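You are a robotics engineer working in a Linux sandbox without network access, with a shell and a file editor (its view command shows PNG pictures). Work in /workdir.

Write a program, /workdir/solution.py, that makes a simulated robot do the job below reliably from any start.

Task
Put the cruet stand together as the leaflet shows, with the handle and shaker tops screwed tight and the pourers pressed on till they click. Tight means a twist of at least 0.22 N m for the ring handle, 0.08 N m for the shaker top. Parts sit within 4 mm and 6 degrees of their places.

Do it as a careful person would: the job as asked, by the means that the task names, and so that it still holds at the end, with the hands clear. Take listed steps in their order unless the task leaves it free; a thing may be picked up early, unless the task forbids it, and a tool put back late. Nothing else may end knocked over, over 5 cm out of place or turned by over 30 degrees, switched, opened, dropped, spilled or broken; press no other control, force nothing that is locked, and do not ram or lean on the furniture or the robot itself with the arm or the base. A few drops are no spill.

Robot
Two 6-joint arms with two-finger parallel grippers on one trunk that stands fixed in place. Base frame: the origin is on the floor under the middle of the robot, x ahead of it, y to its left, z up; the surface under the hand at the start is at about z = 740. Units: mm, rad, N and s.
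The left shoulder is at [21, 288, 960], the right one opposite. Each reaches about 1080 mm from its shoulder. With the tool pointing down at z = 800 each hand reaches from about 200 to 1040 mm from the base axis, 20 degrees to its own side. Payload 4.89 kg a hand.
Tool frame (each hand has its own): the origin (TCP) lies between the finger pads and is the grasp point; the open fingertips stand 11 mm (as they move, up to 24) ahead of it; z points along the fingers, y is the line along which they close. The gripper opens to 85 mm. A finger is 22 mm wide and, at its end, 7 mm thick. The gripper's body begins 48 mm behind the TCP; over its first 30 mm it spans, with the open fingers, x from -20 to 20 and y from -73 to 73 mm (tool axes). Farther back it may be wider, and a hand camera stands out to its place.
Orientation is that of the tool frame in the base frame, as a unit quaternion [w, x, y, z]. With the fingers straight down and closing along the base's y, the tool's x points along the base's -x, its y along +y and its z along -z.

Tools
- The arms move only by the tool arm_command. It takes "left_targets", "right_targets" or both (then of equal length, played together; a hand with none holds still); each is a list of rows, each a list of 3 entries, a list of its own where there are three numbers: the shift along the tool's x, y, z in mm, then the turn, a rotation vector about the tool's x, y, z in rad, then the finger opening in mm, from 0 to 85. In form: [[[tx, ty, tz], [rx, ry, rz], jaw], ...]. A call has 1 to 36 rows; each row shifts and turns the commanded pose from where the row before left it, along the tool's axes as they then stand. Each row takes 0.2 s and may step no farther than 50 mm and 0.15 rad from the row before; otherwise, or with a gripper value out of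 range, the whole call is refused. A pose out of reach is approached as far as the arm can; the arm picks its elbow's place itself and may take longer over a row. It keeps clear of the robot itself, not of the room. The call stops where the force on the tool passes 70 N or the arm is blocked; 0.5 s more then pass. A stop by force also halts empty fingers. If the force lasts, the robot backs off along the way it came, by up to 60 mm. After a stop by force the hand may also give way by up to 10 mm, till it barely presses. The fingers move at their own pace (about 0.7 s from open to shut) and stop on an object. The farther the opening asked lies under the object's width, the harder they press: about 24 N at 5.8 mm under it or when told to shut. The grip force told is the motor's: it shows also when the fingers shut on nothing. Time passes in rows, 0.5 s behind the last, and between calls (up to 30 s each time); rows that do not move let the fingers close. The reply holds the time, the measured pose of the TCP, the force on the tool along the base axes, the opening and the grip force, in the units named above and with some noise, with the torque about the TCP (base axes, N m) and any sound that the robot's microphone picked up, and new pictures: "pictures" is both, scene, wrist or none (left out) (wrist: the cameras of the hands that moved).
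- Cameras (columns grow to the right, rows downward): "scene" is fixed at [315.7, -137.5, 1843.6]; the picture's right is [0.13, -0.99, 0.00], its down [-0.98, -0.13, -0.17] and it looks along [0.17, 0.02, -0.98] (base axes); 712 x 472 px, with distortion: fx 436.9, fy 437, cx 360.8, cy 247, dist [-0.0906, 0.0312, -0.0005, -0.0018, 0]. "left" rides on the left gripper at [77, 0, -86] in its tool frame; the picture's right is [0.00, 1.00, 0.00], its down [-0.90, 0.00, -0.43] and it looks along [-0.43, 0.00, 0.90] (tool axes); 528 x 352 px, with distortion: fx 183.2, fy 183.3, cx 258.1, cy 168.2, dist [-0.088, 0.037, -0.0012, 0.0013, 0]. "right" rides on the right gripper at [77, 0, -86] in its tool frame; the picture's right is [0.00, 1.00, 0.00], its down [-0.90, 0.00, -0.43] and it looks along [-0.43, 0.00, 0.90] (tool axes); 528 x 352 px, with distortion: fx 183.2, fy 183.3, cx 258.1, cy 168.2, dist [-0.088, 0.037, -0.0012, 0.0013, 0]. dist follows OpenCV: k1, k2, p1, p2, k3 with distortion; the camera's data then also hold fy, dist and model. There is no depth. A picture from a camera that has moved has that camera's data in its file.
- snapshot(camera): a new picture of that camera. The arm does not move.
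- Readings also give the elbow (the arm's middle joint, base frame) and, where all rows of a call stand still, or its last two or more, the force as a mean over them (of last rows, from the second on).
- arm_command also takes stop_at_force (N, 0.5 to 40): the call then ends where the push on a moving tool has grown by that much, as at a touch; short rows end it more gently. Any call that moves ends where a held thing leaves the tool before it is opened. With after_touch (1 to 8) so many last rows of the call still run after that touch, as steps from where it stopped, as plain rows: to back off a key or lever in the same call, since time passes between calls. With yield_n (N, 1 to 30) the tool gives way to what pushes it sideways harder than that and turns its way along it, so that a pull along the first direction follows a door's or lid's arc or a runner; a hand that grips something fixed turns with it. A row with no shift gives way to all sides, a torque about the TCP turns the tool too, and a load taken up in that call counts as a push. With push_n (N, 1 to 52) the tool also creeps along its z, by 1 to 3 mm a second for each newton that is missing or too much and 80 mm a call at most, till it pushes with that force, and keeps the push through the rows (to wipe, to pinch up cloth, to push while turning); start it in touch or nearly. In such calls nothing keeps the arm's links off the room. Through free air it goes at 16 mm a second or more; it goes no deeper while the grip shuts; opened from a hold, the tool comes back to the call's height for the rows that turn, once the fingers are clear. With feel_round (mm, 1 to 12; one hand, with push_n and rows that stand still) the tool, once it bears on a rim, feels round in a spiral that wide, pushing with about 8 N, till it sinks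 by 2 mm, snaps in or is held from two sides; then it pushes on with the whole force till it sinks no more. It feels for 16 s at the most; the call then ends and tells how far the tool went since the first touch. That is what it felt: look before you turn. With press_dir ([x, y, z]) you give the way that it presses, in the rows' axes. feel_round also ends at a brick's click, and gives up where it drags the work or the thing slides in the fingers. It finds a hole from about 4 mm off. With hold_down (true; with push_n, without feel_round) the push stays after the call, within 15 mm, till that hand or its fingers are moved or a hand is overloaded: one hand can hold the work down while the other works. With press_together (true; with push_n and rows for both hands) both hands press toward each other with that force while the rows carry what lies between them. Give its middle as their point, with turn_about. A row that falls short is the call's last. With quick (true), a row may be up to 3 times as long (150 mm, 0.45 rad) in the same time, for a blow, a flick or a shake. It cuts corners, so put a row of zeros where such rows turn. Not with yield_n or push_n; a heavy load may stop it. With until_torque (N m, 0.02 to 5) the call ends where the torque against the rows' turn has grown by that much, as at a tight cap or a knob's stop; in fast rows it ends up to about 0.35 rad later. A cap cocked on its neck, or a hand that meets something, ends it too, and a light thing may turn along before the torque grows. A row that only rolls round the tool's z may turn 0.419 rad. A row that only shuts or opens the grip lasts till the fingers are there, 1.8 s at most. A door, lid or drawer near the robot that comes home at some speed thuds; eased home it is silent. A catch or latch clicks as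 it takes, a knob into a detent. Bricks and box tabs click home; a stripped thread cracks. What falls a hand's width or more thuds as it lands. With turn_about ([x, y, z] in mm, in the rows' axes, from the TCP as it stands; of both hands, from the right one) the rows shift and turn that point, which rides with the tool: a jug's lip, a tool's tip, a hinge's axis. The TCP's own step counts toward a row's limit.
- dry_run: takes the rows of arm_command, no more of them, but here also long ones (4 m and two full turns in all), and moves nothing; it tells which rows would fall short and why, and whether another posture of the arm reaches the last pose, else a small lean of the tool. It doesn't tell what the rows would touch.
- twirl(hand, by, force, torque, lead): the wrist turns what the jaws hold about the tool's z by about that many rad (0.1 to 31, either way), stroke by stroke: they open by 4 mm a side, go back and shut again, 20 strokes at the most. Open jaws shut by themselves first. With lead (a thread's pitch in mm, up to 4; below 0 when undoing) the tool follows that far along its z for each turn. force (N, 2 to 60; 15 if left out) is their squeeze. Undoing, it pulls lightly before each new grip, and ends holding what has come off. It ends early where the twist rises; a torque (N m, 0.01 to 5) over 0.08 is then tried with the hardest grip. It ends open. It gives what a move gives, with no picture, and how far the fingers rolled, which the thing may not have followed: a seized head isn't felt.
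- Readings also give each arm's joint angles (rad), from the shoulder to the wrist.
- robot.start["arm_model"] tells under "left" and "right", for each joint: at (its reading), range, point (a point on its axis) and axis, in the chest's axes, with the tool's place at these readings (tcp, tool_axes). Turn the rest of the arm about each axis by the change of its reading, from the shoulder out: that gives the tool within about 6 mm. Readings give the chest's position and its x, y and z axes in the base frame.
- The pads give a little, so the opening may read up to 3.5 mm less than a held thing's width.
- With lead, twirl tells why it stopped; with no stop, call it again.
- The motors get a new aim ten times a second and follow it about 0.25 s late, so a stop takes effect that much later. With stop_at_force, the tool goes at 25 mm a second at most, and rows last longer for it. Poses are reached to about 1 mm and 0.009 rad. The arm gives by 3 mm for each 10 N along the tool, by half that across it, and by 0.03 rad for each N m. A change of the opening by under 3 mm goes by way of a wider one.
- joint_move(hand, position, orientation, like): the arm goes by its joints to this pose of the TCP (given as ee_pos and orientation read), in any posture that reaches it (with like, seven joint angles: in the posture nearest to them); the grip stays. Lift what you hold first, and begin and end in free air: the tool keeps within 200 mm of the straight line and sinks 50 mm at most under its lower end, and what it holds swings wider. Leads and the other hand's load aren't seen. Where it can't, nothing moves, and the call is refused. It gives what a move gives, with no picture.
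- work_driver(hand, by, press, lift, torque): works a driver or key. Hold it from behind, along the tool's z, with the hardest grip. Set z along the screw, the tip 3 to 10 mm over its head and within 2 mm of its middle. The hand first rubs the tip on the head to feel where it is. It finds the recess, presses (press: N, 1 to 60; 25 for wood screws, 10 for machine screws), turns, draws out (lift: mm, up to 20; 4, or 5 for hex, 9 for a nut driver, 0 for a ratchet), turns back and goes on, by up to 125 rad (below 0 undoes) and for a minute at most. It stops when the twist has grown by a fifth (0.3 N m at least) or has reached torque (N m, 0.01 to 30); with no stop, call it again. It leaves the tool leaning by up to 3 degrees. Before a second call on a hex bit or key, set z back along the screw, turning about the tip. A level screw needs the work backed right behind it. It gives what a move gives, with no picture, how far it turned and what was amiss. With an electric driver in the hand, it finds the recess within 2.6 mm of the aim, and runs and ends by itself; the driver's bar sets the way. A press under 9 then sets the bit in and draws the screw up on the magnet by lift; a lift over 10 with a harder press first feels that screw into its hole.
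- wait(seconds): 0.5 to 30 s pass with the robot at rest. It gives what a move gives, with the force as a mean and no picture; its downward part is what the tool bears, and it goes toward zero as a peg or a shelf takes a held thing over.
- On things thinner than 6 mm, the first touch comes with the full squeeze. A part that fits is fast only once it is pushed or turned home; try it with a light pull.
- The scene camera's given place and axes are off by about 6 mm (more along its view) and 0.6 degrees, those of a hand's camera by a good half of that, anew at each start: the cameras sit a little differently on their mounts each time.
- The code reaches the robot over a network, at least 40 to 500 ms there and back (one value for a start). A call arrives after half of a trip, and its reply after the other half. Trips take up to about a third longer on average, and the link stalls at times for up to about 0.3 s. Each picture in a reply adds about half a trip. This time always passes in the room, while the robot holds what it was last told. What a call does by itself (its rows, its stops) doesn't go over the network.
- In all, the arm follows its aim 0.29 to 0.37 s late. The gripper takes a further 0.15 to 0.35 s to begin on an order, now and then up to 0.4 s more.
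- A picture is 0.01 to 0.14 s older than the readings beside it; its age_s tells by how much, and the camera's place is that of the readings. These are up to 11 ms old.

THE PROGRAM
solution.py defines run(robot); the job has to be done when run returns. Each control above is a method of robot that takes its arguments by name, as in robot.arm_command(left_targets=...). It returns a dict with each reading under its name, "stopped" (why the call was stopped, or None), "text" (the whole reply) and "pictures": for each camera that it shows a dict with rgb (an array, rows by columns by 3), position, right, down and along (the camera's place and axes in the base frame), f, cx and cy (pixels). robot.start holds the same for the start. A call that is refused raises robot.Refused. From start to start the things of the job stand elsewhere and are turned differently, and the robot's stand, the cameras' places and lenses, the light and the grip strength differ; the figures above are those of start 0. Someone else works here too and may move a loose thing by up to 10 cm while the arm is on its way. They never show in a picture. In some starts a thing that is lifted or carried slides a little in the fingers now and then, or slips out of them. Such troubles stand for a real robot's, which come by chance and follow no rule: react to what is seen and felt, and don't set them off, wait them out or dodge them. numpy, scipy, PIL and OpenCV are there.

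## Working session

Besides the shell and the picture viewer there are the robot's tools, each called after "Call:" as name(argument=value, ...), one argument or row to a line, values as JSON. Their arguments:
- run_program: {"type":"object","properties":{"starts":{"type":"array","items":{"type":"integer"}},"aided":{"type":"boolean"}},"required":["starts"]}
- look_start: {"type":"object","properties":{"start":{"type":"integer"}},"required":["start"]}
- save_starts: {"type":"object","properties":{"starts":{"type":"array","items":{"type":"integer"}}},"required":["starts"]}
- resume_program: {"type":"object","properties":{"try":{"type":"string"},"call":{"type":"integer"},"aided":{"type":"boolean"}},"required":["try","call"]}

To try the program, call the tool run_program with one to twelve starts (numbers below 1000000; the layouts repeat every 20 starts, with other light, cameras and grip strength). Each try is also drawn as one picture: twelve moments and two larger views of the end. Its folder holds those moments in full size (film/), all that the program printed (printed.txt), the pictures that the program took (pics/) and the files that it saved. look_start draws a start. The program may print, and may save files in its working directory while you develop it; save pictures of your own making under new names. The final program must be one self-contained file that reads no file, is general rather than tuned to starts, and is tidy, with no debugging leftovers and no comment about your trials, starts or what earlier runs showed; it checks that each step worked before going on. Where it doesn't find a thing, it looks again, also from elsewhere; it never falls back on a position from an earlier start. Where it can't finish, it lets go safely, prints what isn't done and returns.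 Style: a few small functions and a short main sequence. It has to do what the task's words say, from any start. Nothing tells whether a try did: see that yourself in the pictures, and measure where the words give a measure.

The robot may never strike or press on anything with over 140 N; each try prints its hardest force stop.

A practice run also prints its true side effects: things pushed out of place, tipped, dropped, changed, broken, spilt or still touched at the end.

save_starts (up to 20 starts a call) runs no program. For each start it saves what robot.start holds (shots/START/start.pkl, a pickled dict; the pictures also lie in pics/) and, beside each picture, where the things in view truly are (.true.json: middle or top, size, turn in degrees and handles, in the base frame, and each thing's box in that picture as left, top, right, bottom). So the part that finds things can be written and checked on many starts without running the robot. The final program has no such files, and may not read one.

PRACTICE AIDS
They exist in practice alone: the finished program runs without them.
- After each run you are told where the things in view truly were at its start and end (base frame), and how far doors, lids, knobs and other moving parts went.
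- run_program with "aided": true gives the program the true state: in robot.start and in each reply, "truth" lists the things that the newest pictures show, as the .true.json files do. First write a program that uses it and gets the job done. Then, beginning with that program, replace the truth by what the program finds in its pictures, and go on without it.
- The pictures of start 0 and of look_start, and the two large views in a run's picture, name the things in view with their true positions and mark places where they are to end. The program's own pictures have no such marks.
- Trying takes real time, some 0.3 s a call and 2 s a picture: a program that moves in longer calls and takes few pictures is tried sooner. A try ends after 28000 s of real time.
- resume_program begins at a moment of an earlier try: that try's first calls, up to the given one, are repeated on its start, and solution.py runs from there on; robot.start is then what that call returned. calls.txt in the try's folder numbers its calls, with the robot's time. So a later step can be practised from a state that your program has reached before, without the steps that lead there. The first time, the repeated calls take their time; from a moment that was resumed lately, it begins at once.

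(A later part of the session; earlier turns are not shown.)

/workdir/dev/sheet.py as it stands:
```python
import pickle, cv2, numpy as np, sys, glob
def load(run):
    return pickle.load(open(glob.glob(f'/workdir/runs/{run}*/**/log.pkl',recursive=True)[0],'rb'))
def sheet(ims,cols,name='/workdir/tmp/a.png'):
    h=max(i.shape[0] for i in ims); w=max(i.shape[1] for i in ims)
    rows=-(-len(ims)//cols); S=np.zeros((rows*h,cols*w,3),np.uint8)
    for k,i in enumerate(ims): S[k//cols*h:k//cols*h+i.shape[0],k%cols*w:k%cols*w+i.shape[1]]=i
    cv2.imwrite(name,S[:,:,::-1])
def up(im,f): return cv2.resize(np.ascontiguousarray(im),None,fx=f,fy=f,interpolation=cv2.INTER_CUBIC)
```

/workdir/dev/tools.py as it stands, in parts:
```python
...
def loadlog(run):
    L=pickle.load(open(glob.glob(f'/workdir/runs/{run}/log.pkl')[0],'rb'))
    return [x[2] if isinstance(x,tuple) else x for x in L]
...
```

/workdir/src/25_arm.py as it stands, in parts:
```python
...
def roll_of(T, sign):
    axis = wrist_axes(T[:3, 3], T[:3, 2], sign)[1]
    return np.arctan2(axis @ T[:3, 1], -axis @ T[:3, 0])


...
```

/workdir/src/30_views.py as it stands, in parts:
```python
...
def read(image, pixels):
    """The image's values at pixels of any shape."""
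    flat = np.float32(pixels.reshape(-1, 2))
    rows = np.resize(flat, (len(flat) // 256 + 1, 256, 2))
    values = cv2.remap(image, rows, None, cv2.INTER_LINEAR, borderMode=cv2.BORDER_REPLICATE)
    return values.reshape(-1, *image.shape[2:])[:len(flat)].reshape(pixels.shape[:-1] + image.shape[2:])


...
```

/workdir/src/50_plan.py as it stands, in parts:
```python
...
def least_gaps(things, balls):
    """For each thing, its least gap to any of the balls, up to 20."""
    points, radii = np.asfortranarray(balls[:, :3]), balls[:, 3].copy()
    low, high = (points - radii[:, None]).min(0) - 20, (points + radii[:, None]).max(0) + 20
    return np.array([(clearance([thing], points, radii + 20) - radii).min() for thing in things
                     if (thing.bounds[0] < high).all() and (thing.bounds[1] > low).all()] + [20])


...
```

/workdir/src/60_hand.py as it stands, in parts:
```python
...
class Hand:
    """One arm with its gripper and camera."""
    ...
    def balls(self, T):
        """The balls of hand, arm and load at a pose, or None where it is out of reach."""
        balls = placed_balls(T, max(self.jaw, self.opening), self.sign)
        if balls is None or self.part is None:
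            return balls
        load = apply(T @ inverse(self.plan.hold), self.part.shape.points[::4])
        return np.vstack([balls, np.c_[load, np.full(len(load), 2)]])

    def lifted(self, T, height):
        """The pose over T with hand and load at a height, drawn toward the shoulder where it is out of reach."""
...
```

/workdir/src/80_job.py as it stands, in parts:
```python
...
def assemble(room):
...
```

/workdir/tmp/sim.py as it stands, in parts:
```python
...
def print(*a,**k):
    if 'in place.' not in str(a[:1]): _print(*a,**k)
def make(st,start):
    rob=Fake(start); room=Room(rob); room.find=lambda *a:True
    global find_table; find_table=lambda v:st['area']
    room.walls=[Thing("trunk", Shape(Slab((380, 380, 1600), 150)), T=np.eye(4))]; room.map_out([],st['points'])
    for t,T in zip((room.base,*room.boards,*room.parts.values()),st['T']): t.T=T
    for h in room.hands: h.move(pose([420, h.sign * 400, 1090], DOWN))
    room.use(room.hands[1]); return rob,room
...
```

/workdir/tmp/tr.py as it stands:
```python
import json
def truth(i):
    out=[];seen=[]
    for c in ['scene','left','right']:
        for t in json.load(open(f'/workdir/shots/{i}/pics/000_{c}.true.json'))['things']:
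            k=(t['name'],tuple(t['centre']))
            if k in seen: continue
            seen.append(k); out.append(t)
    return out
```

```bash
cd /workdir; cat src/80_job.py; cat dev/rec.py; cat tmp/sim.py
```

```text
# --------------------------------------------------------------------------------- picking and placing

def pick_up(room, part, plan):
    """Looks at a part from two sides and lifts it; False where it no longer lies as planned."""
    hand, planned = plan.hand, part.T @ plan.hold
    roll, rise = roll_of(planned, hand.sign), rise_clear(part, part.T, plan.hold)
    views = [room.look(hand, part.middle, roll - np.copysign(1.5, roll), 80, part)]
    hand.jaw = float(plan.opening)
    hand.travel(shifted(planned, Z * rise), room.obstacles(), 3)
    views.append(hand.view())
    if not room.confirm(part, views):
        print(f"The {part.name} is not where it was seen; looking for it.")
        room.find_again(part)
        return False
    if lean_of(part.T) > 0.6:
        room.find([part], views, part.middle[:2] + np.array([[-30], [30]]))
    room.review(views, part.middle, 200)
    T = part.T @ plan.hold
    if length((T - planned)[:3, 3]) > 12 or angle_between(T, planned) > 0.25 \
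            or risk(T, plan.opening, hand.sign, room.obstacles(), rise) == np.inf:
        return False
    hand.settle(shifted(T, Z * rise), 0.6)
    if hand.move(T, step=4, stop_at_force=8):
        raise Trouble(f"the fingers met something on their way to the {part.name}")
    hand.settle(T)
    hand.pause(jaw=0)
    hand.pause(2)
    if abs(hand.opening - plan.width) > 4:
        hand.pause(jaw=plan.opening)
        raise Trouble(f"the fingers closed to {hand.opening:.0f} mm on the {part.name}")
    hand.part, hand.plan = part, plan
    hand.move(shifted(T, Z * rise), step=12)
    return True


def check_hold(room, hand):
    """Looks how the part sits between the fingers and notes it where it has slid."""
    part, view = hand.part, hand.view()
    if not hand.holds():
        raise Trouble(f"the {part.name} has left the fingers")
    believed = hand.T @ inverse(hand.plan.hold)
    T = fit(part.shape, believed, [view], room.things(), (3, 0.3, 4, 0.005, 0.1, 0.005), (5, 3, 2, 1.3, 1),
            hand.T[:3, :3])
    slid = length(apply(T, part.shape.middle) - apply(believed, part.shape.middle))
    if (slid > 2.5 or angle_between(T, believed) > 0.07) and \
            merit(part, T, [view], room.things())[0] > merit(part, believed, [view], room.things())[0] + 0.15:
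        print(f"The {part.name} has slid in the fingers.")
        hand.plan.hold = inverse(T) @ hand.T


def tool_at(hand, seat, height=0.0):
    """The pose of the tool when its part is at a height over a seat."""
    return seat @ pose(Z * height) @ spin(hand.plan.twist) @ hand.plan.hold


def lower(hand, seat, rest):
    """Lowers the held part by feel till it is at a height over its seat, feeling round where it lands on a rim."""
    goal, up, high = tool_at(hand, seat, rest), seat[:3, 2], np.inf
    for attempt in range(7):
        hand.move(shifted(goal, -2 * up), step=1.5, stop_at_force=10 if attempt else 6)
        before, high = high, (hand.T - goal)[:3, 3] @ up
        if high > 1.8 and before - high < 1:
            hand.pause(2, push_n=8, feel_round=4, press_dir=list(-up @ hand.T[:3, :3]))
            high = (hand.T - goal)[:3, 3] @ up
            goal = shifted(hand.T, -high * up)
        if high < 1.8:
            return
    raise Trouble(f"the {hand.part.name} does not go down to its place")


def let_go(hand, seat):
    """Opens the fingers and lifts them off the part."""
    part, plan = hand.part, hand.plan
    part.T, hand.part = seat @ spin(plan.twist), None
    hand.pause(jaw=plan.width + 9)
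    hand.pause()
    hand.move(shifted(hand.T, Z * rise_clear(part, part.T, plan.hold)), step=12)


def set_down(room, hand, spot):
    hand.travel(tool_at(hand, spot, 25), room.obstacles(), 2)
    check_hold(room, hand)
    hand.settle(tool_at(hand, spot, 25), 1)
    hand.move(tool_at(hand, spot, -4), step=1.5, stop_at_force=4)
    let_go(hand, spot)


def set_aside(room, part):
    """Stands a part on a free spot; False where no hand can get at it."""
    for spot in islice(room.free_spots(part), 6):
        plan = plan_move(part, spot, room.hands, room.obstacles(part), 40)
        if plan:
            print(f"Standing the {part.name} on a free spot.")
            if pick_up(room, part, plan):
                set_down(room, plan.hand, spot)
            return True
    return False


def resting_on(room, part):
    """A loose part that leans on a part or lies over it, if there is one."""
    above = (part.points[::3] + Z * np.arange(6, 100, 6)[:, None, None]).reshape(-1, 3)
    for other in room.loose(part):
        leans = 0.15 < lean_of(other.T) < 1.2 and other.middle[2] > part.middle[2] - 5 \
            and other.shape.height > 2 * other.shape.girth and clearance([other], part.points).min() < 3
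        if leans or clearance([other], above).min() < -1:
            return other
    return None


def put_in(room, part, plan):
    """Carries the held part over its place, makes sure of the stand and the hold, and lowers it."""
    hand, entry = plan.hand, part.entry - part.place[2]
    if part.thread:
        plan.twist += free_rolls(room, hand, part, plan.hold, plan.width + 9)[0] \
            - roll_of(tool_at(hand, room.seat(part)), hand.sign)
    over = hand.lifted(tool_at(hand, room.seat(part), entry + 12), CRUISE)
    hand.travel(over, room.obstacles(), 3)
    if merit(room.base, room.base.T, [hand.view()], room.things(room.base))[0] < STILL_THERE:
        room.measure_stand(hand)
        hand.travel(hand.lifted(tool_at(hand, room.seat(part), entry + 12), CRUISE), room.obstacles(), 3)
    seat = room.seat(part)
    if hand.move(tool_at(hand, seat, entry + 10), step=5, stop_at_force=8):
        raise Trouble(f"the {part.name} met something over its place")
    check_hold(room, hand)
    hand.settle(tool_at(hand, seat, entry + 7))
    hand.heard = ""
    lower(hand, seat, part.thread)


# ------------------------------------------------------------------------------------------ fastening

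def free_rolls(room, hand, part, hold, opening):
    """The longest range of the wrist's roll, up to half a turn, over which the hand is free at a part's place."""
    T, things = room.seat(part) @ hold, room.obstacles(part, room.parts.get(part.guide))
    best, first = (0.0, 0.0), None
    for roll in np.arange(-2.6, 2.61, 0.1):
        balls = placed_balls(aimed(T[:3, 3], T[:3, 2], roll, hand.sign), opening, hand.sign, 10)
        if balls is None or least_gaps(things, balls).min() < 2.5:
            first = None
            continue
        first = roll if first is None else first
        if min(roll - first, np.pi) > best[1] - best[0]:
            best = (first, min(roll, first + np.pi))
    if best[1] - best[0] < 0.6:
        raise Trouble(f"there is no room to turn the {part.name}")
    return best


def regrip(hand, T, opening, width):
    """Opens the fingers, goes back to a pose and closes them on something of a given width."""
    hand.pause(jaw=opening)
    hand.pause()
    hand.move(T)
    hand.settle(T, 0.4)
    hand.pause(jaw=0)
    hand.pause(2)
    if abs(hand.opening - width) > 3:
        raise Trouble(f"the fingers closed to {hand.opening:.0f} mm instead of {width}")


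def twist_reaches(hand, torque):
    """Turns on in small steps; True once the twist has stayed over a torque."""
    felt = [0.0, 0.0]
    while hand.roll < 2.75 and len(felt) < 22:
        hand.twist(0.035, 1)
        felt.append(hand.moment[2])
        if np.mean(felt[-3:]) > torque or min(felt[-2:]) > torque + 0.04:
            return True
        if len(felt) > 7 and np.mean(felt[-5:]) < 0.05:
            break
    return False


def screw_handle(room, hand, part):
    """Starts the thread by the hub, then turns the ring by its flat sides, half a turn at a time."""
    seat, flat = room.seat(part), grip_at(pose(Z * 30), 6, 0, 6)
    hand.twist(2.0 - hand.roll, 0.14, push_n=5)
    hand.part, T = None, seat @ flat
    for stroke in range(16):
        regrip(hand, aimed(T[:3, 3], T[:3, 2], hand.roll - np.pi * (hand.roll > 0.5), hand.sign), 58, 6)
        stiff = hand.twist(2.0 - hand.roll, 0.1, until_torque=0.12, **({"push_n": 4} if stroke < 2 else {}))
        tight = stiff and twist_reaches(hand, 0.29)
        part.T = pose(seat[:3, 3], upright(hand.T @ inverse(flat), 0 * Z)[:3, :3])
        if tight:
            hand.pause(jaw=30)
            return hand.move(shifted(hand.T, Z * 50), step=12)
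    raise Trouble("the ring handle does not get tight")


def screw_top(room, hand, part):
    """Runs a top down its thread. The shaker then turns along, so the last turn is made pressing it on the base."""
    seat, around = room.seat(part), grip_at(pose(Z * 9), 35, 0, 4.5)
    first, last = free_rolls(room, hand, part, hand.plan.hold, 44)
    hand.twist(last - hand.roll, 0.14, push_n=5)
    hand.part, part.T, T = None, seat, seat @ around
    for _ in range(int(12.5 / (last - first)) + 1):
        regrip(hand, aimed(T[:3, 3], T[:3, 2], first, hand.sign), 44, 35)
        hand.twist(last - first, 0.14, push_n=7)
    hand.pause(jaw=44)
    for _ in range(4):
        if press_and_turn(room, hand, part, 0.095):
            return
    raise Trouble(f"the {part.name} does not get tight")


def press_and_turn(room, hand, part, torque):
    """Presses the fingertips on a top's dome and turns; True once the twist has stayed over a torque."""
    dome = grip_at(pose(Z * 13), 22, 0, 0)
    T, felt = room.seat(part) @ dome, []
    first, last = free_rolls(room, hand, part, dome, 26)
    hand.move(shifted(hand.T, Z * (T[2, 3] + 12 - hand.T[2, 3])), step=12)
    hand.jaw = 22.0
    over = aimed(T[:3, 3] - 12 * T[:3, 2], T[:3, 2], first, hand.sign)
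    hand.move(over)
    hand.settle(over)
    hand.move(over @ pose(Z * 16), step=0.8, stop_at_force=4)
    for push in (15, 25, 25, 32) + (37,) * 8:
        back = (np.r_[(T - hand.T)[:2, 3], 0] @ hand.T[:3, :3], swing(hand.T[:3, 2], T[:3, 2]) @ hand.T[:3, :3])
        hand.send([back] + [(STILL, Z * 0.045 * (push > 20))] * 5, push_n=push)
        felt += [hand.moment[2]] * (push > 30)
        tight = len(felt) > 3 and np.mean(felt[-5:]) > torque
        if tight or hand.opening > 28 or hand.roll > last - 0.22:
            break
    hand.move(shifted(hand.T, Z * 15), step=4)
    hand.move(shifted(hand.T, Z * 20))
    return tight


def press_pourer(hand):
    """Pushes the held pourer till it clicks."""
    for push in (6, 10, 14):
        if "snap" in hand.heard or "click" in hand.heard:
            return
        hand.pause(5, push_n=push, press_dir=list(-Z @ hand.T[:3, :3]))
    if "snap" not in hand.heard and "click" not in hand.heard:
        raise Trouble(f"the {hand.part.name} does not click")


# ---------------------------------------------------------------------------------------------- the job

def plan_step(room, part):
    """The plan that takes a part straight to its place, or None after something was moved to make that possible."""
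    if part.T is None:
        room.find_again(part)
    blocker = resting_on(room, part)
    if blocker and set_aside(room, blocker):
        return None
    if lean_of(part.T) < 0.18:
        plan = plan_move(part, room.seat(part), room.hands, room.obstacles(part), part.entry - part.place[2] + 15,
                         straight=part.thread > 0, free=part.shape is not GALLERY)
        if plan:
            return plan
    gaps = {other: clearance([other], part.points).min() for other in room.loose(part)}
    for each in [part] + [other for other in sorted(gaps, key=gaps.get) if gaps[other] < 45]:
        if set_aside(room, each):
            return None
    raise Trouble(f"no hand can get at the {part.name}")


def try_step(room, part):
    """One attempt to bring a part to its place and fasten it."""
    plan = plan_step(room, part)
    if not plan:
        return
    hand = plan.hand
    if room.measured_by is not hand:
        room.measure_stand(hand)
    if not pick_up(room, part, plan):
        return
    put_in(room, part, plan)
    if part.thread:
        (screw_handle if part.shape is HANDLE else screw_top)(room, hand, part)
    else:
        if part.shape is POURER:
            press_pourer(hand)
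        let_go(hand, room.seat(part))
    part.seated = True
    if room.measure_stand(hand, [part]):
        part.seated = False
        raise Trouble(f"the {part.name} is not seen in its place")


def recover(room, part):
    """Frees the hand after trouble, setting down what it holds, and finds the part again."""
    hand = room.active
    hand.pause()
    if hand.holds():
        hand.move(shifted(hand.T, Z * 20), step=5)
        for spot in islice(room.free_spots(hand.part), 6):
            cost, hand.plan.twist = best_twist(hand.part, spot, hand.plan.hold, hand.plan.width, hand.sign,
                                               room.obstacles(), 40, np.arange(24) * np.pi / 12)
            if cost < np.inf:
                return set_down(room, hand, spot)
    if hand.part:
        part, hand.part = hand.part, None
        part.T = pose([*hand.T[:2, 3], TABLE])
    hand.pause(jaw=min(85, hand.opening + 9))
    hand.move(shifted(hand.T, Z * 30), step=8)
    room.measured_by = None
    room.find_again(part)


def assemble(room):
    for part in room.parts.values():
        for _ in range(10):
            try:
                try_step(room, part)
            except Trouble as trouble:
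                print(f"Trouble: {trouble}.")
                recover(room, part)
            if part.seated:
                print(f"The {part.name} is in place.")
                break
        else:
            raise Trouble(f"the {part.name} could not be put in place")


def run(robot):
    room = Room(robot)
    try:
        room.survey()
        assemble(room)
    except (Trouble, robot.Refused) as trouble:
        print(f"Giving up: {trouble}. Not done:", ", ".join(p.name for p in room.parts.values() if not p.seated))
    with suppress(Trouble):
        room.park(room.active)


# ---- development only: record every reply
import pickle as _pk, time as _tm, traceback as _tb
class _Rec:
    def __init__(s, robot):
        s._r = robot; s.start = robot.start; s.Refused = robot.Refused; s.log = [('start', {}, robot.start)]
    def __getattr__(s, name):
        f = getattr(s._r, name)
        def g(**kw):
            r = f(**kw); s.log.append((name, kw, r)); return r
        return g
_run = run
def run(robot):
    rec = _Rec(robot); t0 = _tm.time(); globals()['REC'] = rec
    try:
        _run(rec)
    finally:
        _pk.dump(rec.log, open('log.pkl', 'wb')); _pk.dump(globals().get('DUMP'), open('dump.pkl', 'wb'))
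        print('real %.0f s, cpu %.0f s, %d calls' % (_tm.time() - t0, _tm.process_time(), len(rec.log)))
exec(open('/workdir/dev/tools.py').read())
class Fake:
    Refused=KeyError
    def __init__(s,start): s.start=start; s.T={k:toolpose(start,k) for k in ('left','right')}; s.n=0; s.rows=0; s.pics=0; s.open={'left':85,'right':85}
    def arm_command(s,**kw):
        side='left' if 'left_targets' in kw else 'right'; s.n+=1; s.pics+='pictures' in kw
        for sh,ro,jaw in kw[side+'_targets']:
            assert length(np.array(sh))<=50 and length(np.array(ro))<=.15,(sh,ro); s.rows+=1
            s.T[side]=s.T[side]@pose(sh,turn(ro)); s.open[side]=jaw if jaw else W[0]
        if 'push_n' not in kw and 'stop_at_force' not in kw and arm_balls(s.T[side],1 if side=='left' else -1) is None: print('   unreachable',s.T[side][:3,3])
        r=dict(stopped='asked' if 'until_torque' in kw else None,text='heard: snap',pictures={side:s.start['pictures'][side]})
        for k in s.T:
            q=Rotation.from_matrix(s.T[k][:3,:3]).as_quat(); r.update({k+'_ee_pos':s.T[k][:3,3].copy(),k+'_orientation':[q[3],*q[:3]],k+'_opening':s.open[k],k+'_moment':[0,0,.4],k+'_force':[0,0,0]})
        return r
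W=[0]
Hand.view=lambda s:(s.pause(pictures='wrist'),None)[1]
Room.confirm=lambda *a:True; Room.review=lambda *a:True; Room.find=lambda *a,**k:True
merit=lambda *a,**k:(1,100); fit=lambda sh,T,*a,**k:T; check_hold=lambda *a:None
_pu=pick_up
def pick_up(room,part,plan):
    W[0]=plan.width; T=part.T@plan.hold
    print('  %s: %s tilt %.0f w%d/%d cost %.1f'%(part.name,plan.hand.side[0],np.degrees(np.arccos(-plan.hold[2,2])),plan.width,plan.opening,plan.cost),end=';'); return _pu(room,part,plan)
_rg=regrip
def regrip(hand,T,o,w): W[0]=w; _rg(hand,T,o,w)
_fr=free_rolls
def free_rolls(*a): r=_fr(*a); print(' range %.0f'%np.degrees(r[1]-r[0]),end=''); return r
_print=print
def print(*a,**k):
    if 'in place.' not in str(a[:1]): _print(*a,**k)
def make(st,start):
    rob=Fake(start); room=Room(rob); room.find=lambda *a:True
    global find_table; find_table=lambda v:st['area']
    room.walls=[Thing("trunk", Shape(Slab((380, 380, 1600), 150)), T=np.eye(4))]; room.map_out([],st['points'])
    for t,T in zip((room.base,*room.boards,*room.parts.values()),st['T']): t.T=T
    for h in room.hands: h.move(pose([420, h.sign * 400, 1090], DOWN))
    room.use(room.hands[1]); return rob,room
if __name__=='__main__':
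  for n in map(int,sys.argv[1].split(',')):
    t0=time.time(); rob,room=make(pickle.load(open(f'tmp/room{n}.pkl','rb')),loadlog(f'004_start{n}')[0]); print('\n== start',n)
    for p in room.parts.values():
        if lean_of(p.T)>3: p.T=pose([*p.middle[:2],749])
    try: assemble(room)
    except Trouble as e: print('GAVE UP',e)
    print('\n',rob.n,'calls',rob.pics,'pics',rob.rows*.2,'s; cpu %.0f'%(time.time()-t0))
```

```bash
cd /workdir; cat src/30_views.py src/40_calib.py src/45_find.py; cat dev/tools.py
```

```text
# ------------------------------------------------------------------------------------------- pictures

WOOD = np.array([186, 146, 96])
# Redness, yellowness and brightness of each colour once the table is scaled to WOOD, and how much they vary.
COLOURS = {
    "wood": ((0.22, 0.48, 4.9), (0.06, 0.13, 0.6)), "slate": ((0, 0.01, 4.8), (0.04, 0.05, 0.35)),
    "marble": ((0.04, 0.1, 5.4), (0.05, 0.07, 0.3)), "steel": ((0.04, 0.08, 5), (0.07, 0.12, 0.6)),
    "cork": ((0.26, 0.54, 5.1), (0.04, 0.06, 0.3)), "walnut": ((0.27, 0.56, 4.45), (0.08, 0.13, 0.35)),
    "white": ((0.07, 0.12, 5.2), (0.06, 0.1, 0.35)), "black": ((0.08, 0.12, 3.7), (0.13, 0.25, 0.6)),
    "red": ((0.8, 0.55, 4.45), (0.25, 0.25, 0.5)), "green": ((-0.25, 0.47, 4.5), (0.16, 0.22, 0.5)),
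    "yellow": ((0.25, 1.3, 4.8), (0.12, 0.45, 0.6)), "blue": ((0.05, -0.6, 4.2), (0.2, 0.45, 0.6))}


def read(image, pixels):
    """The image's values at pixels of any shape."""
    flat = np.float32(pixels.reshape(-1, 2))
    rows = np.resize(flat, (len(flat) // 256 + 1, 256, 2))
    values = cv2.remap(image, rows, None, cv2.INTER_LINEAR, borderMode=cv2.BORDER_REPLICATE)
    return values.reshape(-1, *image.shape[2:])[:len(flat)].reshape(pixels.shape[:-1] + image.shape[2:])


def blur(image, sigma):
    return cv2.GaussianBlur(image, (0, 0), sigma)


def likeness(tints, colour):
    """From 1 where a tint is that colour down to 0."""
    mean, spread = COLOURS[colour]
    return 1 / (1 + (length((tints - mean) / spread) / 1.5) ** 4)


def edge_field(lab):
    """Edge strength from 0 to 1 times the cosine and sine of twice the direction across the edge."""
    dx, dy = (cv2.Sobel(lab, -1, *order, scale=1 / 8) * np.float32([1, 1.3, 1.3]) for order in ((1, 0), (0, 1)))
    field = np.dstack([(dx * dx - dy * dy).sum(2), 2 * (dx * dy).sum(2)]) / (0.035 * lab[..., :1] + 1.5) ** 2
    return field / (1 + length(field))[..., None]


class View:
    """A picture from a hand camera, with the tool's pose, the camera's mount on it and its colour gains."""

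    def __init__(self, picture, tool, opening, mount, gain=1.0):
        self.picture, self.tool, self.opening = picture, tool, opening
        self.rgb, self.warp = picture["rgb"], np.array(picture["dist"], float)
        self.lens = np.array([[picture["f"], 0, picture["cx"]], [0, picture["fy"], picture["cy"]], [0, 0, 1]])
        self.lab = blur(cv2.cvtColor(np.float32(self.rgb / 255), cv2.COLOR_RGB2Lab), 0.6)
        red, green, blue = np.log(np.float32(self.rgb * gain + 12)).transpose(2, 0, 1)
        self.tint = np.dstack([red - green, (red + green) / 2 - blue, (red + green + blue) / 3])
        self.T = tool @ mount
        self.eye = self.T[:3, 3]
        self.open = self.mask(opening)
        self.field = edge_field(self.lab) * self.open[..., None]

    def project(self, points):
        p = np.float32(self.T[:3, :3].T @ points.reshape(-1, 3).T - (self.eye @ self.T[:3, :3])[:, None])
        x, y = np.minimum(np.maximum(p[:2] / np.maximum(p[2], 1e-3), -2.5), 2.5)
        (k1, k2, p1, p2), ((fx, _, cx), (_, fy, cy)) = self.warp[:4].tolist(), self.lens[:2].tolist()
        r = x * x + y * y
        grow = 1 + r * (k1 + k2 * r) + 2 * (p1 * y + p2 * x)
        pixels = np.stack([(x * grow + p2 * r) * fx + cx, (y * grow + p1 * r) * fy + cy], -1)
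        return pixels.reshape(points.shape[:-1] + (2,))

    def rays(self, pixels):
        """Directions in the camera's own axes."""
        flat = cv2.undistortPointsIter(np.float64(pixels).reshape(-1, 1, 2), self.lens, self.warp, None, None,
                                       (cv2.TERM_CRITERIA_COUNT, 12, 0))[:, 0]
        return unit(np.c_[flat, np.ones(len(flat))])

    def cover(self, mask, points):
        """Clears the part of a mask that the points span."""
        points = points[unit(points - self.eye) @ self.T[:3, 2] > 0.1]
        if len(points):
            cv2.fillConvexPoly(mask, cv2.convexHull(np.int32(np.rint(self.project(points)))), 0)

    def mask(self, opening):
        """One where the picture shows the room, zero on the gripper and along the border."""
        mask = np.pad(np.ones(np.subtract(self.rgb.shape[:2], 6), np.uint8), 3)
        balls = hand_balls(round(opening))[0]
        t = np.arange(12)[:, None] * np.pi / 6
        for middle, radius in zip(apply(self.tool, balls[:, :3]), balls[:, 3]):
            ray = unit(middle - self.eye)
            side = unit(np.cross(ray, self.T[:3, 0]))
            if ray @ self.T[:3, 2] > 0.2:
                self.cover(mask, middle + (radius * 1.1 + 1) * (side * np.cos(t) + np.cross(ray, side) * np.sin(t)))
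        return mask

    def shows(self, points):
        return read(self.open, self.project(points)) > 0

    def pixel_size(self, points):
        return length(points - self.eye) / self.lens[0, 0]

    def edge_code(self, points, across):
        """What the edge field holds on a full-strength edge that runs through each point."""
        along = np.cross(across, unit(points - self.eye))
        x, y = unit(self.project(points + along) - self.project(points - along)).T
        return np.c_[y * y - x * x, -2 * x * y]


SIGHT = np.r_[1.5:20:1.5, 20:60:2.5, 60:150:4]


def seen_edges(shape, T, view, others=(), most=1500):
    """The edges of a shape that a view shows, not counting those hidden by itself or by other things."""
    eye = apply(inverse(T), view.eye)
    points, across = shape.edges(eye)
    free = np.flatnonzero(view.shows(apply(T, points)))
    free = free[::len(free) // most + 1]
    points, across = points[free], across[free]
    lines = (points + 0.4 * across)[:, None] + unit(eye - points)[:, None] * SIGHT[SIGHT < 2 * shape.reach, None]
    free = shape.distance(lines).min(1) > -0.15
    points, across = apply(T, points[free]), across[free] @ T[:3, :3].T
    lines = points[:, None] + unit(view.eye - points)[:, None] * SIGHT[1:, None]
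    free = clearance(others, lines, 1.0).min(1) > -0.15
    return points[free], across[free]


def contrast(view, points, across, offsets):
    """How strongly the colour changes across edges, from 0 to 1, at offsets given in pixels."""
    step = across * view.pixel_size(points)[:, None]
    middle = view.project(points)
    pixels = middle[:, None] + (view.project(points + step) - middle)[:, None] * offsets[:, None]
    half = (view.project(points + step * 0.6) - middle)[:, None]
    a, b = read(view.lab, pixels - half), read(view.lab, pixels + half)
    change = length((a - b) * [1, 1.3, 1.3]) / (0.02 * (a[..., 0] + b[..., 0]) + 2)
    return change / (1 + change)


def fit(shape, T, views, others=(), slack=(5, 5, 5, 0.1, 0.1, 0.1), reaches=(3, 2, 1.3, 1), axes=np.eye(3)):
    """Moves a pose till the shape's edges lie on those in the views; slack is how freely, along and about axes."""
    free = np.kron(np.eye(2), axes) * slack
    offsets, moved = np.arange(-7, 7.1, 0.5), np.zeros(6)
    for reach in reaches:
        middle, rows, strength = apply(T, shape.middle), [], []
        for view in views:
            points, across = seen_edges(shape, T, view, others)
            rows.append(np.c_[across, np.cross(points - middle, across)] @ free / view.pixel_size(points)[:, None])
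            strength.append(contrast(view, points, across, offsets))
        rows, strength = np.vstack(rows), np.vstack(strength)
        left, centre, right = strength[:, :-2], strength[:, 1:-1], strength[:, 2:]
        peak = (centre >= left) & (centre > right)
        where = offsets[1:-1] + peak * 0.25 * (left - right) / np.minimum(left - 2 * centre + right, -1e-6)
        step = np.zeros(6)
        for _ in range(6):
            belief = peak * centre ** 2 * np.exp(-0.5 * ((where - (rows @ step)[:, None]) / reach) ** 2)
            weight = belief.sum(1) / (belief.sum(1) + 0.1)
            aim = (belief * where).sum(1) / (belief.sum(1) + 1e-9)
            pull = rows.T * weight * 0.3 / reach ** 2
            step = np.linalg.solve(pull @ rows + np.eye(6), pull @ aim - moved)
        moved += step
        change = free @ step
        T = pose(middle + change[:3], turn(change[3:])) @ pose(-middle) @ T
    return T
# ---------------------------------------------------------------------------- calibrating, and the room

def match_features(views):
    """For every feature that two views share: the views' numbers and the rays in the cameras' axes."""
    sift, found, pairs = cv2.SIFT_create(contrastThreshold=0.015, enable_precise_upscale=True), [], []
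    for view in views:
        grey = cv2.cvtColor(view.rgb, cv2.COLOR_RGB2GRAY)
        keys = [k for k in sift.detect(grey, cv2.erode(view.open, np.ones((15, 15)))) if k.size < 7]
        if len(keys) > 5:
            keys, looks = sift.compute(grey, keys)
            found.append((views.index(view), view.rays([k.pt for k in keys]), looks))
    for (a, rays_a, looks_a), (b, rays_b, looks_b) in combinations(found, 2):
        for best, second in cv2.BFMatcher().knnMatch(looks_a, looks_b, k=2):
            if best.distance < 0.72 * second.distance:
                pairs.append((a, b, rays_a[best.queryIdx], rays_b[best.trainIdx]))
    if len(pairs) < 100:
        raise Trouble("the pictures show too little to calibrate a camera")
    return [np.array(column) for column in zip(*pairs)]


PADS = Shape(*[Slab((22, 37.5, 7), 1, (0, y, -7.75), turn(X * np.pi / 2)) for y in (49.5, -42.5)])
PAD_MIDDLE = (0.17, -0.7)


def find_pads(views, mount):
    """Where the point between the open finger pads lies in the camera's frame."""
    views = [View(view.picture, np.eye(4), view.opening, mount) for view in views[:5]]
    for view in views:
        view.open[:] = 0
        view.open[:int(view.project(np.array([11, 46, -20]))[1])] = 1
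    T = fit(PADS, np.eye(4), views, slack=(5, 5, 5, 0, 0, 0), reaches=(3, 2, 1.3, 1, 0.7, 0.7))
    return apply(inverse(mount), T[:3, 3])


def calibrate(views, told):
    """The camera mount with which the rays of shared features meet, and the points where they meet."""
    a, b, ray_a, ray_b = match_features(views)
    tools = np.array([view.tool for view in views])
    share = (np.bincount(a * len(views) + b)[a * len(views) + b] / 25 + 1) ** -0.5

    def mount(x):
        return told @ pose(x[:3], turn(x[3:] * DEG))

    def crossings(x):
        T = tools @ mount(x)
        u, v = (np.einsum("nij,nj->ni", T[k, :3, :3], ray) for k, ray in ((a, ray_a), (b, ray_b)))
        gap, normal = T[b, :3, 3] - T[a, :3, 3], np.cross(u, v)
        miss = (gap * normal).sum(1) / np.hypot(length(np.cross(gap, u)), length(np.cross(gap, v)))
        depth = (np.cross(gap, v) * normal).sum(1) / length(normal) ** 2
        return miss * views[0].lens[0, 0], T[a, :3, 3] + u * depth[:, None], length(normal)

    def errors(x, scale, pads):
        anchor = [] if pads is None else (apply(mount(x), pads)[1:] - PAD_MIDDLE) / 0.15
        return np.r_[np.arctan(crossings(x)[0] / scale) * share * scale / 0.2, x / np.repeat([4, 0.3], 3), anchor]

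    x = np.zeros(6)
    for scale in (2, 0.7, 0.3):
        pads = find_pads(views, mount(x)) if scale < 0.5 else None
        x = least_squares(errors, x, args=(scale, pads)).x
    miss, points, angle = crossings(x)
    return mount(x), points[(abs(miss) < 0.6) & (angle > 0.15)]


def find_leaflet(points):
    """The leaflet is the steep plane on which most features lie; its stand is taken as part of it."""
    points = points[(points[:, 2] > TABLE + 25) & (points[:, 2] < TABLE + 300)]
    trios = points[np.random.default_rng(0).integers(len(points), size=(400, 3))]
    normals = unit(np.cross(trios[:, 1] - trios[:, 0], trios[:, 2] - trios[:, 0]))
    on = abs(points @ normals.T - (trios[:, 0] * normals).sum(1)) < 4
    points = points[on[:, np.argmax(on.sum(0) * (abs(normals[:, 2]) < 0.8) * length(normals))]]
    normal = np.linalg.svd(points - points.mean(0), full_matrices=False)[2][2]
    normal *= -np.sign(normal[0])
    along = unit(np.cross(Z, normal))
    up = np.cross(normal, along)
    low, high = np.percentile(points @ along, [0.5, 99.5])
    foot = points.mean(0) + along * ((low + high) / 2 - points.mean(0) @ along)
    foot += up * (TABLE - foot[2]) / up[2]
    shape = Shape(Slab((high - low + 60, 320, 120), 1, (0, 145, -118)))
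    return Thing("leaflet", shape, T=pose(foot, np.c_[along, up, normal]))




def floor_grid(low, high, step, z):
    return np.stack(np.meshgrid(*map(np.arange, low, high, [step] * 2), [z], indexing="ij"), -1)[:, :, 0]


def colour_gain(views):
    """The gains that bring the table, the yellower half of what lies below the camera, to its usual colour."""
    grid = floor_grid((300, -350), (950, 550), 10, TABLE)
    seen = np.vstack([read(view.rgb, view.project(grid))[view.shows(grid) & (length(grid - view.eye) < 500)]
                      for view in views])
    yellow = (seen[:, 0] + 12.0) / (seen[:, 2] + 12.0)
    return WOOD / np.median(seen[yellow > np.median(yellow)], 0)


def floor_map(views, grid, value):
    """The mean over the views of value(view, pixels) on a grid in the room; near views count most."""
    total, weights = 0, 0.03
    for view in views:
        pixels = view.project(grid)
        weight = read(view.open, pixels) * (250 / np.maximum(length(grid - view.eye), 200)) ** 3
        total, weights = total + weight * value(view, pixels), weights + weight
    return total / weights


def find_table(views):
    """The lowest and the highest x and y of the table top."""
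    grid = floor_grid((150, -900), (1300, 1000), 5, TABLE)
    wood = floor_map(views, grid, lambda view, pixels: likeness(read(view.tint, pixels), "wood")) > 0.5
    x, y = grid[wood.sum(1) > 25, 0, 0], grid[0, wood.sum(0) > 25, 1]
    return np.array([[x.min(), y.min()], [x.max(), y.max()]])


# -------------------------------------------------------------------------------------- finding things

def nearest_views(views, point, count):
    useful = [view for view in views if view.shows(point[None])[0] and 110 < length(view.eye - point) < 650]
    return sorted(useful, key=lambda view: length(view.eye - point))[:count]


def rests(shape, fallen):
    """Turns in which a shape may be at rest: standing, or else leaning or lying."""
    if fallen:
        return [turn(Z * heading) @ turn(X * lean * DEG) for lean in shape.falls
                for heading in np.linspace(0, 2 * np.pi, 8 if lean < 45 else 18 if lean < 180 else 1, endpoint=False)]
    return [turn(Z * heading * DEG) for heading in shape.headings]


def likely_spots(thing, views, fields, grid, allowed, heights):
    """The places where a thing's colour and edges that belong to nothing else come together, best first."""
    size = max(thing.shape.girth / 3, 6) / length(grid[1, 0] - grid[0, 0])
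    colour = sum(floor_map(views, grid + Z * z, lambda view, pixels: likeness(read(view.tint, pixels), thing.colour))
                 for z in heights)
    edges = sum(floor_map(views, grid + Z * z, lambda view, pixels: length(read(fields[view], pixels)))
                for z in heights)
    hope = blur(colour * allowed, size) * blur(edges * allowed, 1.5 * size) ** (0 if thing.shape in (BOARD, BASE) else 2)
    peaks = (hope == cv2.dilate(hope, np.ones((7, 7)))) & allowed & (hope > 0)
    return grid[peaks][np.argsort(-hope[peaks])]


def scan(shape, turns, spot, views, fields):
    """Tries a shape in each turn at many places round a spot; gives the best score and pose of each turn."""
    step = np.clip(shape.girth / 15, 2.5, 6)
    soft = [blur(fields[view], step / 2.2) for view in views]
    shifts = np.vstack([floor_grid((-7 * step,) * 2, (7.1 * step,) * 2, step, z).reshape(-1, 3)
                        for z in ((0, MAT) if step < 4 else (MAT / 2,))])
    for axes in turns:
        T = pose([*(spot - axes @ shape.middle)[:2], spot[2] - (shape.points @ axes[2]).min()], axes)
        score = np.zeros(len(shifts))
        for view, field in zip(views, soft):
            points, across = seen_edges(shape, T, view, most=80)
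            values = read(field, view.project(points + shifts[:, None])) * view.edge_code(points, across)
            score += values.sum((1, 2)) / (len(points) + 8) / max(len(views), 2.5)
        yield score.max(), shifted(T, shifts[score.argmax()])


def merit(thing, T, views, others, fields=None):
    """About one where the views show a thing's edges and colour at a pose, and how many edges they can show."""
    edge, colour = [], []
    for view in views:
        points, across = seen_edges(thing.shape, T, view, others)
        field = view.field if fields is None else fields[view]
        edge += list((read(field, view.project(points)) * view.edge_code(points, across)).sum(1))
        inner = points - across * 2.5 * view.pixel_size(points)[:, None]
        colour += list(likeness(read(view.tint, view.project(inner)), thing.colour))
    count = len(edge) + 10
    return sum(edge) / count / thing.shape.sharpness * min(1.0, sum(colour) / count / 0.35) ** 0.5, len(edge)


def explain(fields, things):
    """Takes the edges of these things out of the views' edge fields."""
    for view in fields:
        keep = np.ones_like(view.open)
        for thing in things:
            if thing.colour is None:
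                view.cover(keep, thing.points)
            else:
                for pixel in np.int32(np.rint(view.project(seen_edges(thing.shape, thing.T, view)[0]))):
                    cv2.circle(keep, pixel, 2, 0, -1)
        fields[view] = fields[view] * keep[..., None]


def search(thing, views, others, fields, area, level=TABLE):
    """The best merit and pose for a thing that rests at about a level within an area."""
    shape, grid, best = thing.shape, floor_grid(*area, 5, level), (0.0, None)
    solid = [other for other in others if other.shape is not BOARD or shape is BOARD]
    allowed = clearance(solid, grid + 12 * Z, 10.0) > 0
    for fallen in (False, True)[:1 + bool(shape.falls)]:
        turns, tried = rests(shape, fallen), []
        heights = [12] if fallen or shape.girth > 50 else np.arange(10, shape.height + 5, 25)
        spots = likely_spots(thing, views, fields, grid, allowed, heights)[:3 + 60 // (len(turns) + 2)]
        for spot in spots:
            found = scan(shape, turns, spot, nearest_views(views, spot + 15 * Z, 4), fields)
            tried += sorted(found, key=lambda pair: -pair[0])[:3]
        for _, T in sorted(tried, key=lambda pair: -pair[0])[:5]:
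            near = nearest_views(views, apply(T, shape.middle), 5)
            T = fit(shape, T, near, others, (6, 6, 4, 0.15, 0.15, 0.1), (3, 2, 2, 1.3, 1)) if near else T
            points = apply(T, shape.points)
            if -8 < points[:, 2].min() - level < 25 and np.mean(clearance(solid, points, 1.0) < -2) < 0.05:
                worth = merit(thing, T, near, others, fields)[0] * (1 - 0.08 * lean_of(T))
                best = max(best, (worth, T), key=lambda pair: pair[0])
            if best[0] > 0.85:
                return best
    return best
import sys, glob, pickle, json, time, os
sys.path.insert(0,'/workdir/dev'); sys.path.insert(0,'/workdir/tmp')
from sheet import sheet, up
from tr import truth
for _f in sorted(glob.glob('/workdir/src/*.py')): exec(compile(open(_f).read(),_f,'exec'))
np.set_printoptions(precision=2, suppress=True, linewidth=200)
def loadlog(run):
    L=pickle.load(open(glob.glob(f'/workdir/runs/{run}/log.pkl')[0],'rb'))
    return [x[2] if isinstance(x,tuple) else x for x in L]
def toolpose(r,s):
    q=r[s+'_orientation']; return pose(r[s+'_ee_pos'],Rotation.from_quat([*q[1:],q[0]]).as_matrix())
_a=np.arctan2(.4305,.9026)
NOM=pose([77,0,-86],np.array([[0,1,0],[-np.cos(_a),0,-np.sin(_a)],[-np.sin(_a),0,np.cos(_a)]]).T)
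def logviews(run,mounts=None):
    V=[]
    for i,r in enumerate(loadlog(run)):
        if 'left_orientation' in r: last=r
        for s in ('left','right'):
            if s in r.get('pictures',{}):
                v=View(r['pictures'][s],toolpose(last,s),last[s+'_opening'],NOM if mounts is None else mounts[s]); v.side=s; v.i=i; V.append(v)
    return V
X0={'left':[-1.299,3.571,1.893,-0.13,0.075,0.073],'right':[0.039,3.841,-4.305,0.095,0.002,-0.165]}
M0={s:NOM@pose(x[:3],turn(np.array(x[3:])*DEG)) for s,x in X0.items()}
def overlay(v,shape,T,others=(),size=300,pad=1.25,more=(),gamma=.75):
    c=apply(T,shape.middle); uv=v.project(c); r=max(12,shape.reach*pad/v.pixel_size(c)*1.1); f=size/2/r
    A=np.array([[f,0,size/2-f*uv[0]],[0,f,size/2-f*uv[1]]])
    im=cv2.warpAffine(np.ascontiguousarray(v.rgb),A,(size,size),flags=cv2.INTER_CUBIC); im=(255*(im/255.)**gamma).astype(np.uint8)
    for k,(sh,t) in enumerate([(shape,T),*more]):
        P,_=seen_edges(sh,t,v,others)
        for p in v.project(P)*f+A[:,2]: cv2.circle(im,(int(p[0]*16),int(p[1]*16)),14,[(255,0,255),(0,255,255)][k>0],-1,cv2.LINE_AA,4)
    return im
SH={'marble cruet base':BASE,'ring gallery':GALLERY,'wooden stem':STEM,'cork coaster':COASTER,'green oil cruet':CRUET,'red vinegar cruet':CRUET,'white salt shaker':SHAKER,'black pepper shaker':SHAKER,'yellow mustard pot':POT,'blue pot liner':LINER,'yellow pot lid':LID,'ring handle':HANDLE,'green pourer':POURER,'red pourer':POURER,'shaker top':TOP}
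def truepose(t):
    sh=SH[t['name']]; R=turn(Z*t['yaw']*DEG)
    return pose(np.array(t['centre'])-R@sh.middle,R)
def survey(n):
    C=pickle.load(open('/workdir/tmp/cal.pkl','rb'))[n]
    V=logviews(f'004_start{n}',{s:C[s][0] for s in C}); G={s:colour_gain([v for v in V if v.side==s]) for s in C}; out=[]
    for v in V: w=View(v.picture,v.tool,v.opening,C[v.side][0],G[v.side]); w.side=v.side; out.append(w)
    return out
def crop(v,c,r,size=260):
    c=np.array(c,float); uv=v.project(c); f=size/2/(r/v.pixel_size(c)); A=np.array([[f,0,size/2-f*uv[0]],[0,f,size/2-f*uv[1]]])
    return cv2.warpAffine(np.ascontiguousarray(v.rgb),A,(size,size),flags=cv2.INTER_CUBIC)[::-1,::-1]
def nearest(V,c,k):
    c=np.array(c,float); return sorted([v for v in V if v.shows(c[None])[0]],key=lambda v:length(v.eye-c))[:k]
```

```bash
cd /workdir; cat > tmp/d1.py <<'E'
import sys; sys.argv=['x']
__name__='m'
exec(open('/workdir/tmp/sim.py').read())
n=18
rob,room=make(pickle.load(open(f'tmp/room{n}.pkl','rb')),loadlog(f'004_start{n}')[0])
_tr=Hand.travel
def travel(s,goal,things,within=.5):
    try: return _tr(s,goal,things,within)
    except Trouble:
        print('FAIL from',s.T[:3,3],s.T[:3,2],'roll',s.roll,'to',goal[:3,3],goal[:3,2],roll_of(goal,s.sign))
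        for T in (s.T,s.lifted(s.T,165),s.lifted(goal,165),goal):
            b=s.balls(T); print(T[:3,3],None if b is None else [(t.name,round(float(least_gaps([t],b).min()),1)) for t in things if least_gaps([t],b).min()<19])
        raise SystemExit
Hand.travel=travel
assemble(room)
E
timeout 500 python3 tmp/d1.py 2>&1 | tail -12
```

```text
  left coaster: l tilt 0 w53/69 cost 2.5;  right coaster: l tilt 0 w53/69 cost 3.0;  gallery: l tilt 0 w34/50 cost 1.3;  stem: l tilt 12 w18/34 cost 1.7;Standing the ring handle on a free spot.
  ring handle: l tilt 66 w44/53 cost 4.0;  ring handle: l tilt 0 w24/40 cost 2.1; range 180  pot: r tilt 25 w42/58 cost 2.6;  liner: l tilt 12 w33/49 cost 2.0;  lid: r tilt 12 w14/30 cost 2.6;  salt shaker: l tilt 0 w34/50 cost 2.2;  pepper shaker: l tilt 0 w34/50 cost 2.0;  salt top: l tilt 0 w35/51 cost 2.3; range 180FAIL from [ 608.69 -140.49  805.61] [ 0.17  0.01 -0.99] roll -0.6513510789334644 to [729.35 216.56 929.96] [ 0. -0. -1.] -3.0712879975686573
[ 608.69 -140.49  805.61] []
[ 608.69 -140.49  932.54] []
[729.35 216.56 929.96] None
[729.35 216.56 929.96] None
```

```bash
cd /workdir; df -h . | tail -1; du -sh runs; ls runs/017* runs/017*/pics | head -30; cat tmp/tr.py; cat dev/sheet.py; head -5 runs/017*/calls.txt
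```

```text
/dev/vda        252G  1.8G   80G   3% /
385M	runs
runs/017_start0:
calls.txt
dump.pkl
film
film.png
log.pkl
pics
printed.txt
solution.py

runs/017_start0/pics:
496_right.json
496_right.png
499_right.json
499_right.png
512_right.json
512_right.png
515_right.json
515_right.png
527_right.json
527_right.png
541_right.json
541_right.png
543_right.json
543_right.png
553_right.json
553_right.png
567_right.json
567_right.png
569_right.json
import json
def truth(i):
    out=[];seen=[]
    for c in ['scene','left','right']:
        for t in json.load(open(f'/workdir/shots/{i}/pics/000_{c}.true.json'))['things']:
            k=(t['name'],tuple(t['centre']))
            if k in seen: continue
            seen.append(k); out.append(t)
    return out
import pickle, cv2, numpy as np, sys, glob
def load(run):
    return pickle.load(open(glob.glob(f'/workdir/runs/{run}*/**/log.pkl',recursive=True)[0],'rb'))
def sheet(ims,cols,name='/workdir/tmp/a.png'):
    h=max(i.shape[0] for i in ims); w=max(i.shape[1] for i in ims)
    rows=-(-len(ims)//cols); S=np.zeros((rows*h,cols*w,3),np.uint8)
    for k,i in enumerate(ims): S[k//cols*h:k//cols*h+i.shape[0],k%cols*w:k%cols*w+i.shape[1]]=i
    cv2.imwrite(name,S[:,:,::-1])
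def up(im,f): return cv2.resize(np.ascontiguousarray(im),None,fx=f,fy=f,interpolation=cv2.INTER_CUBIC)
1 1.3 s arm_command
2 3.4 s arm_command
3 5.3 s arm_command
4 6.2 s arm_command
5 7.1 s arm_command
```

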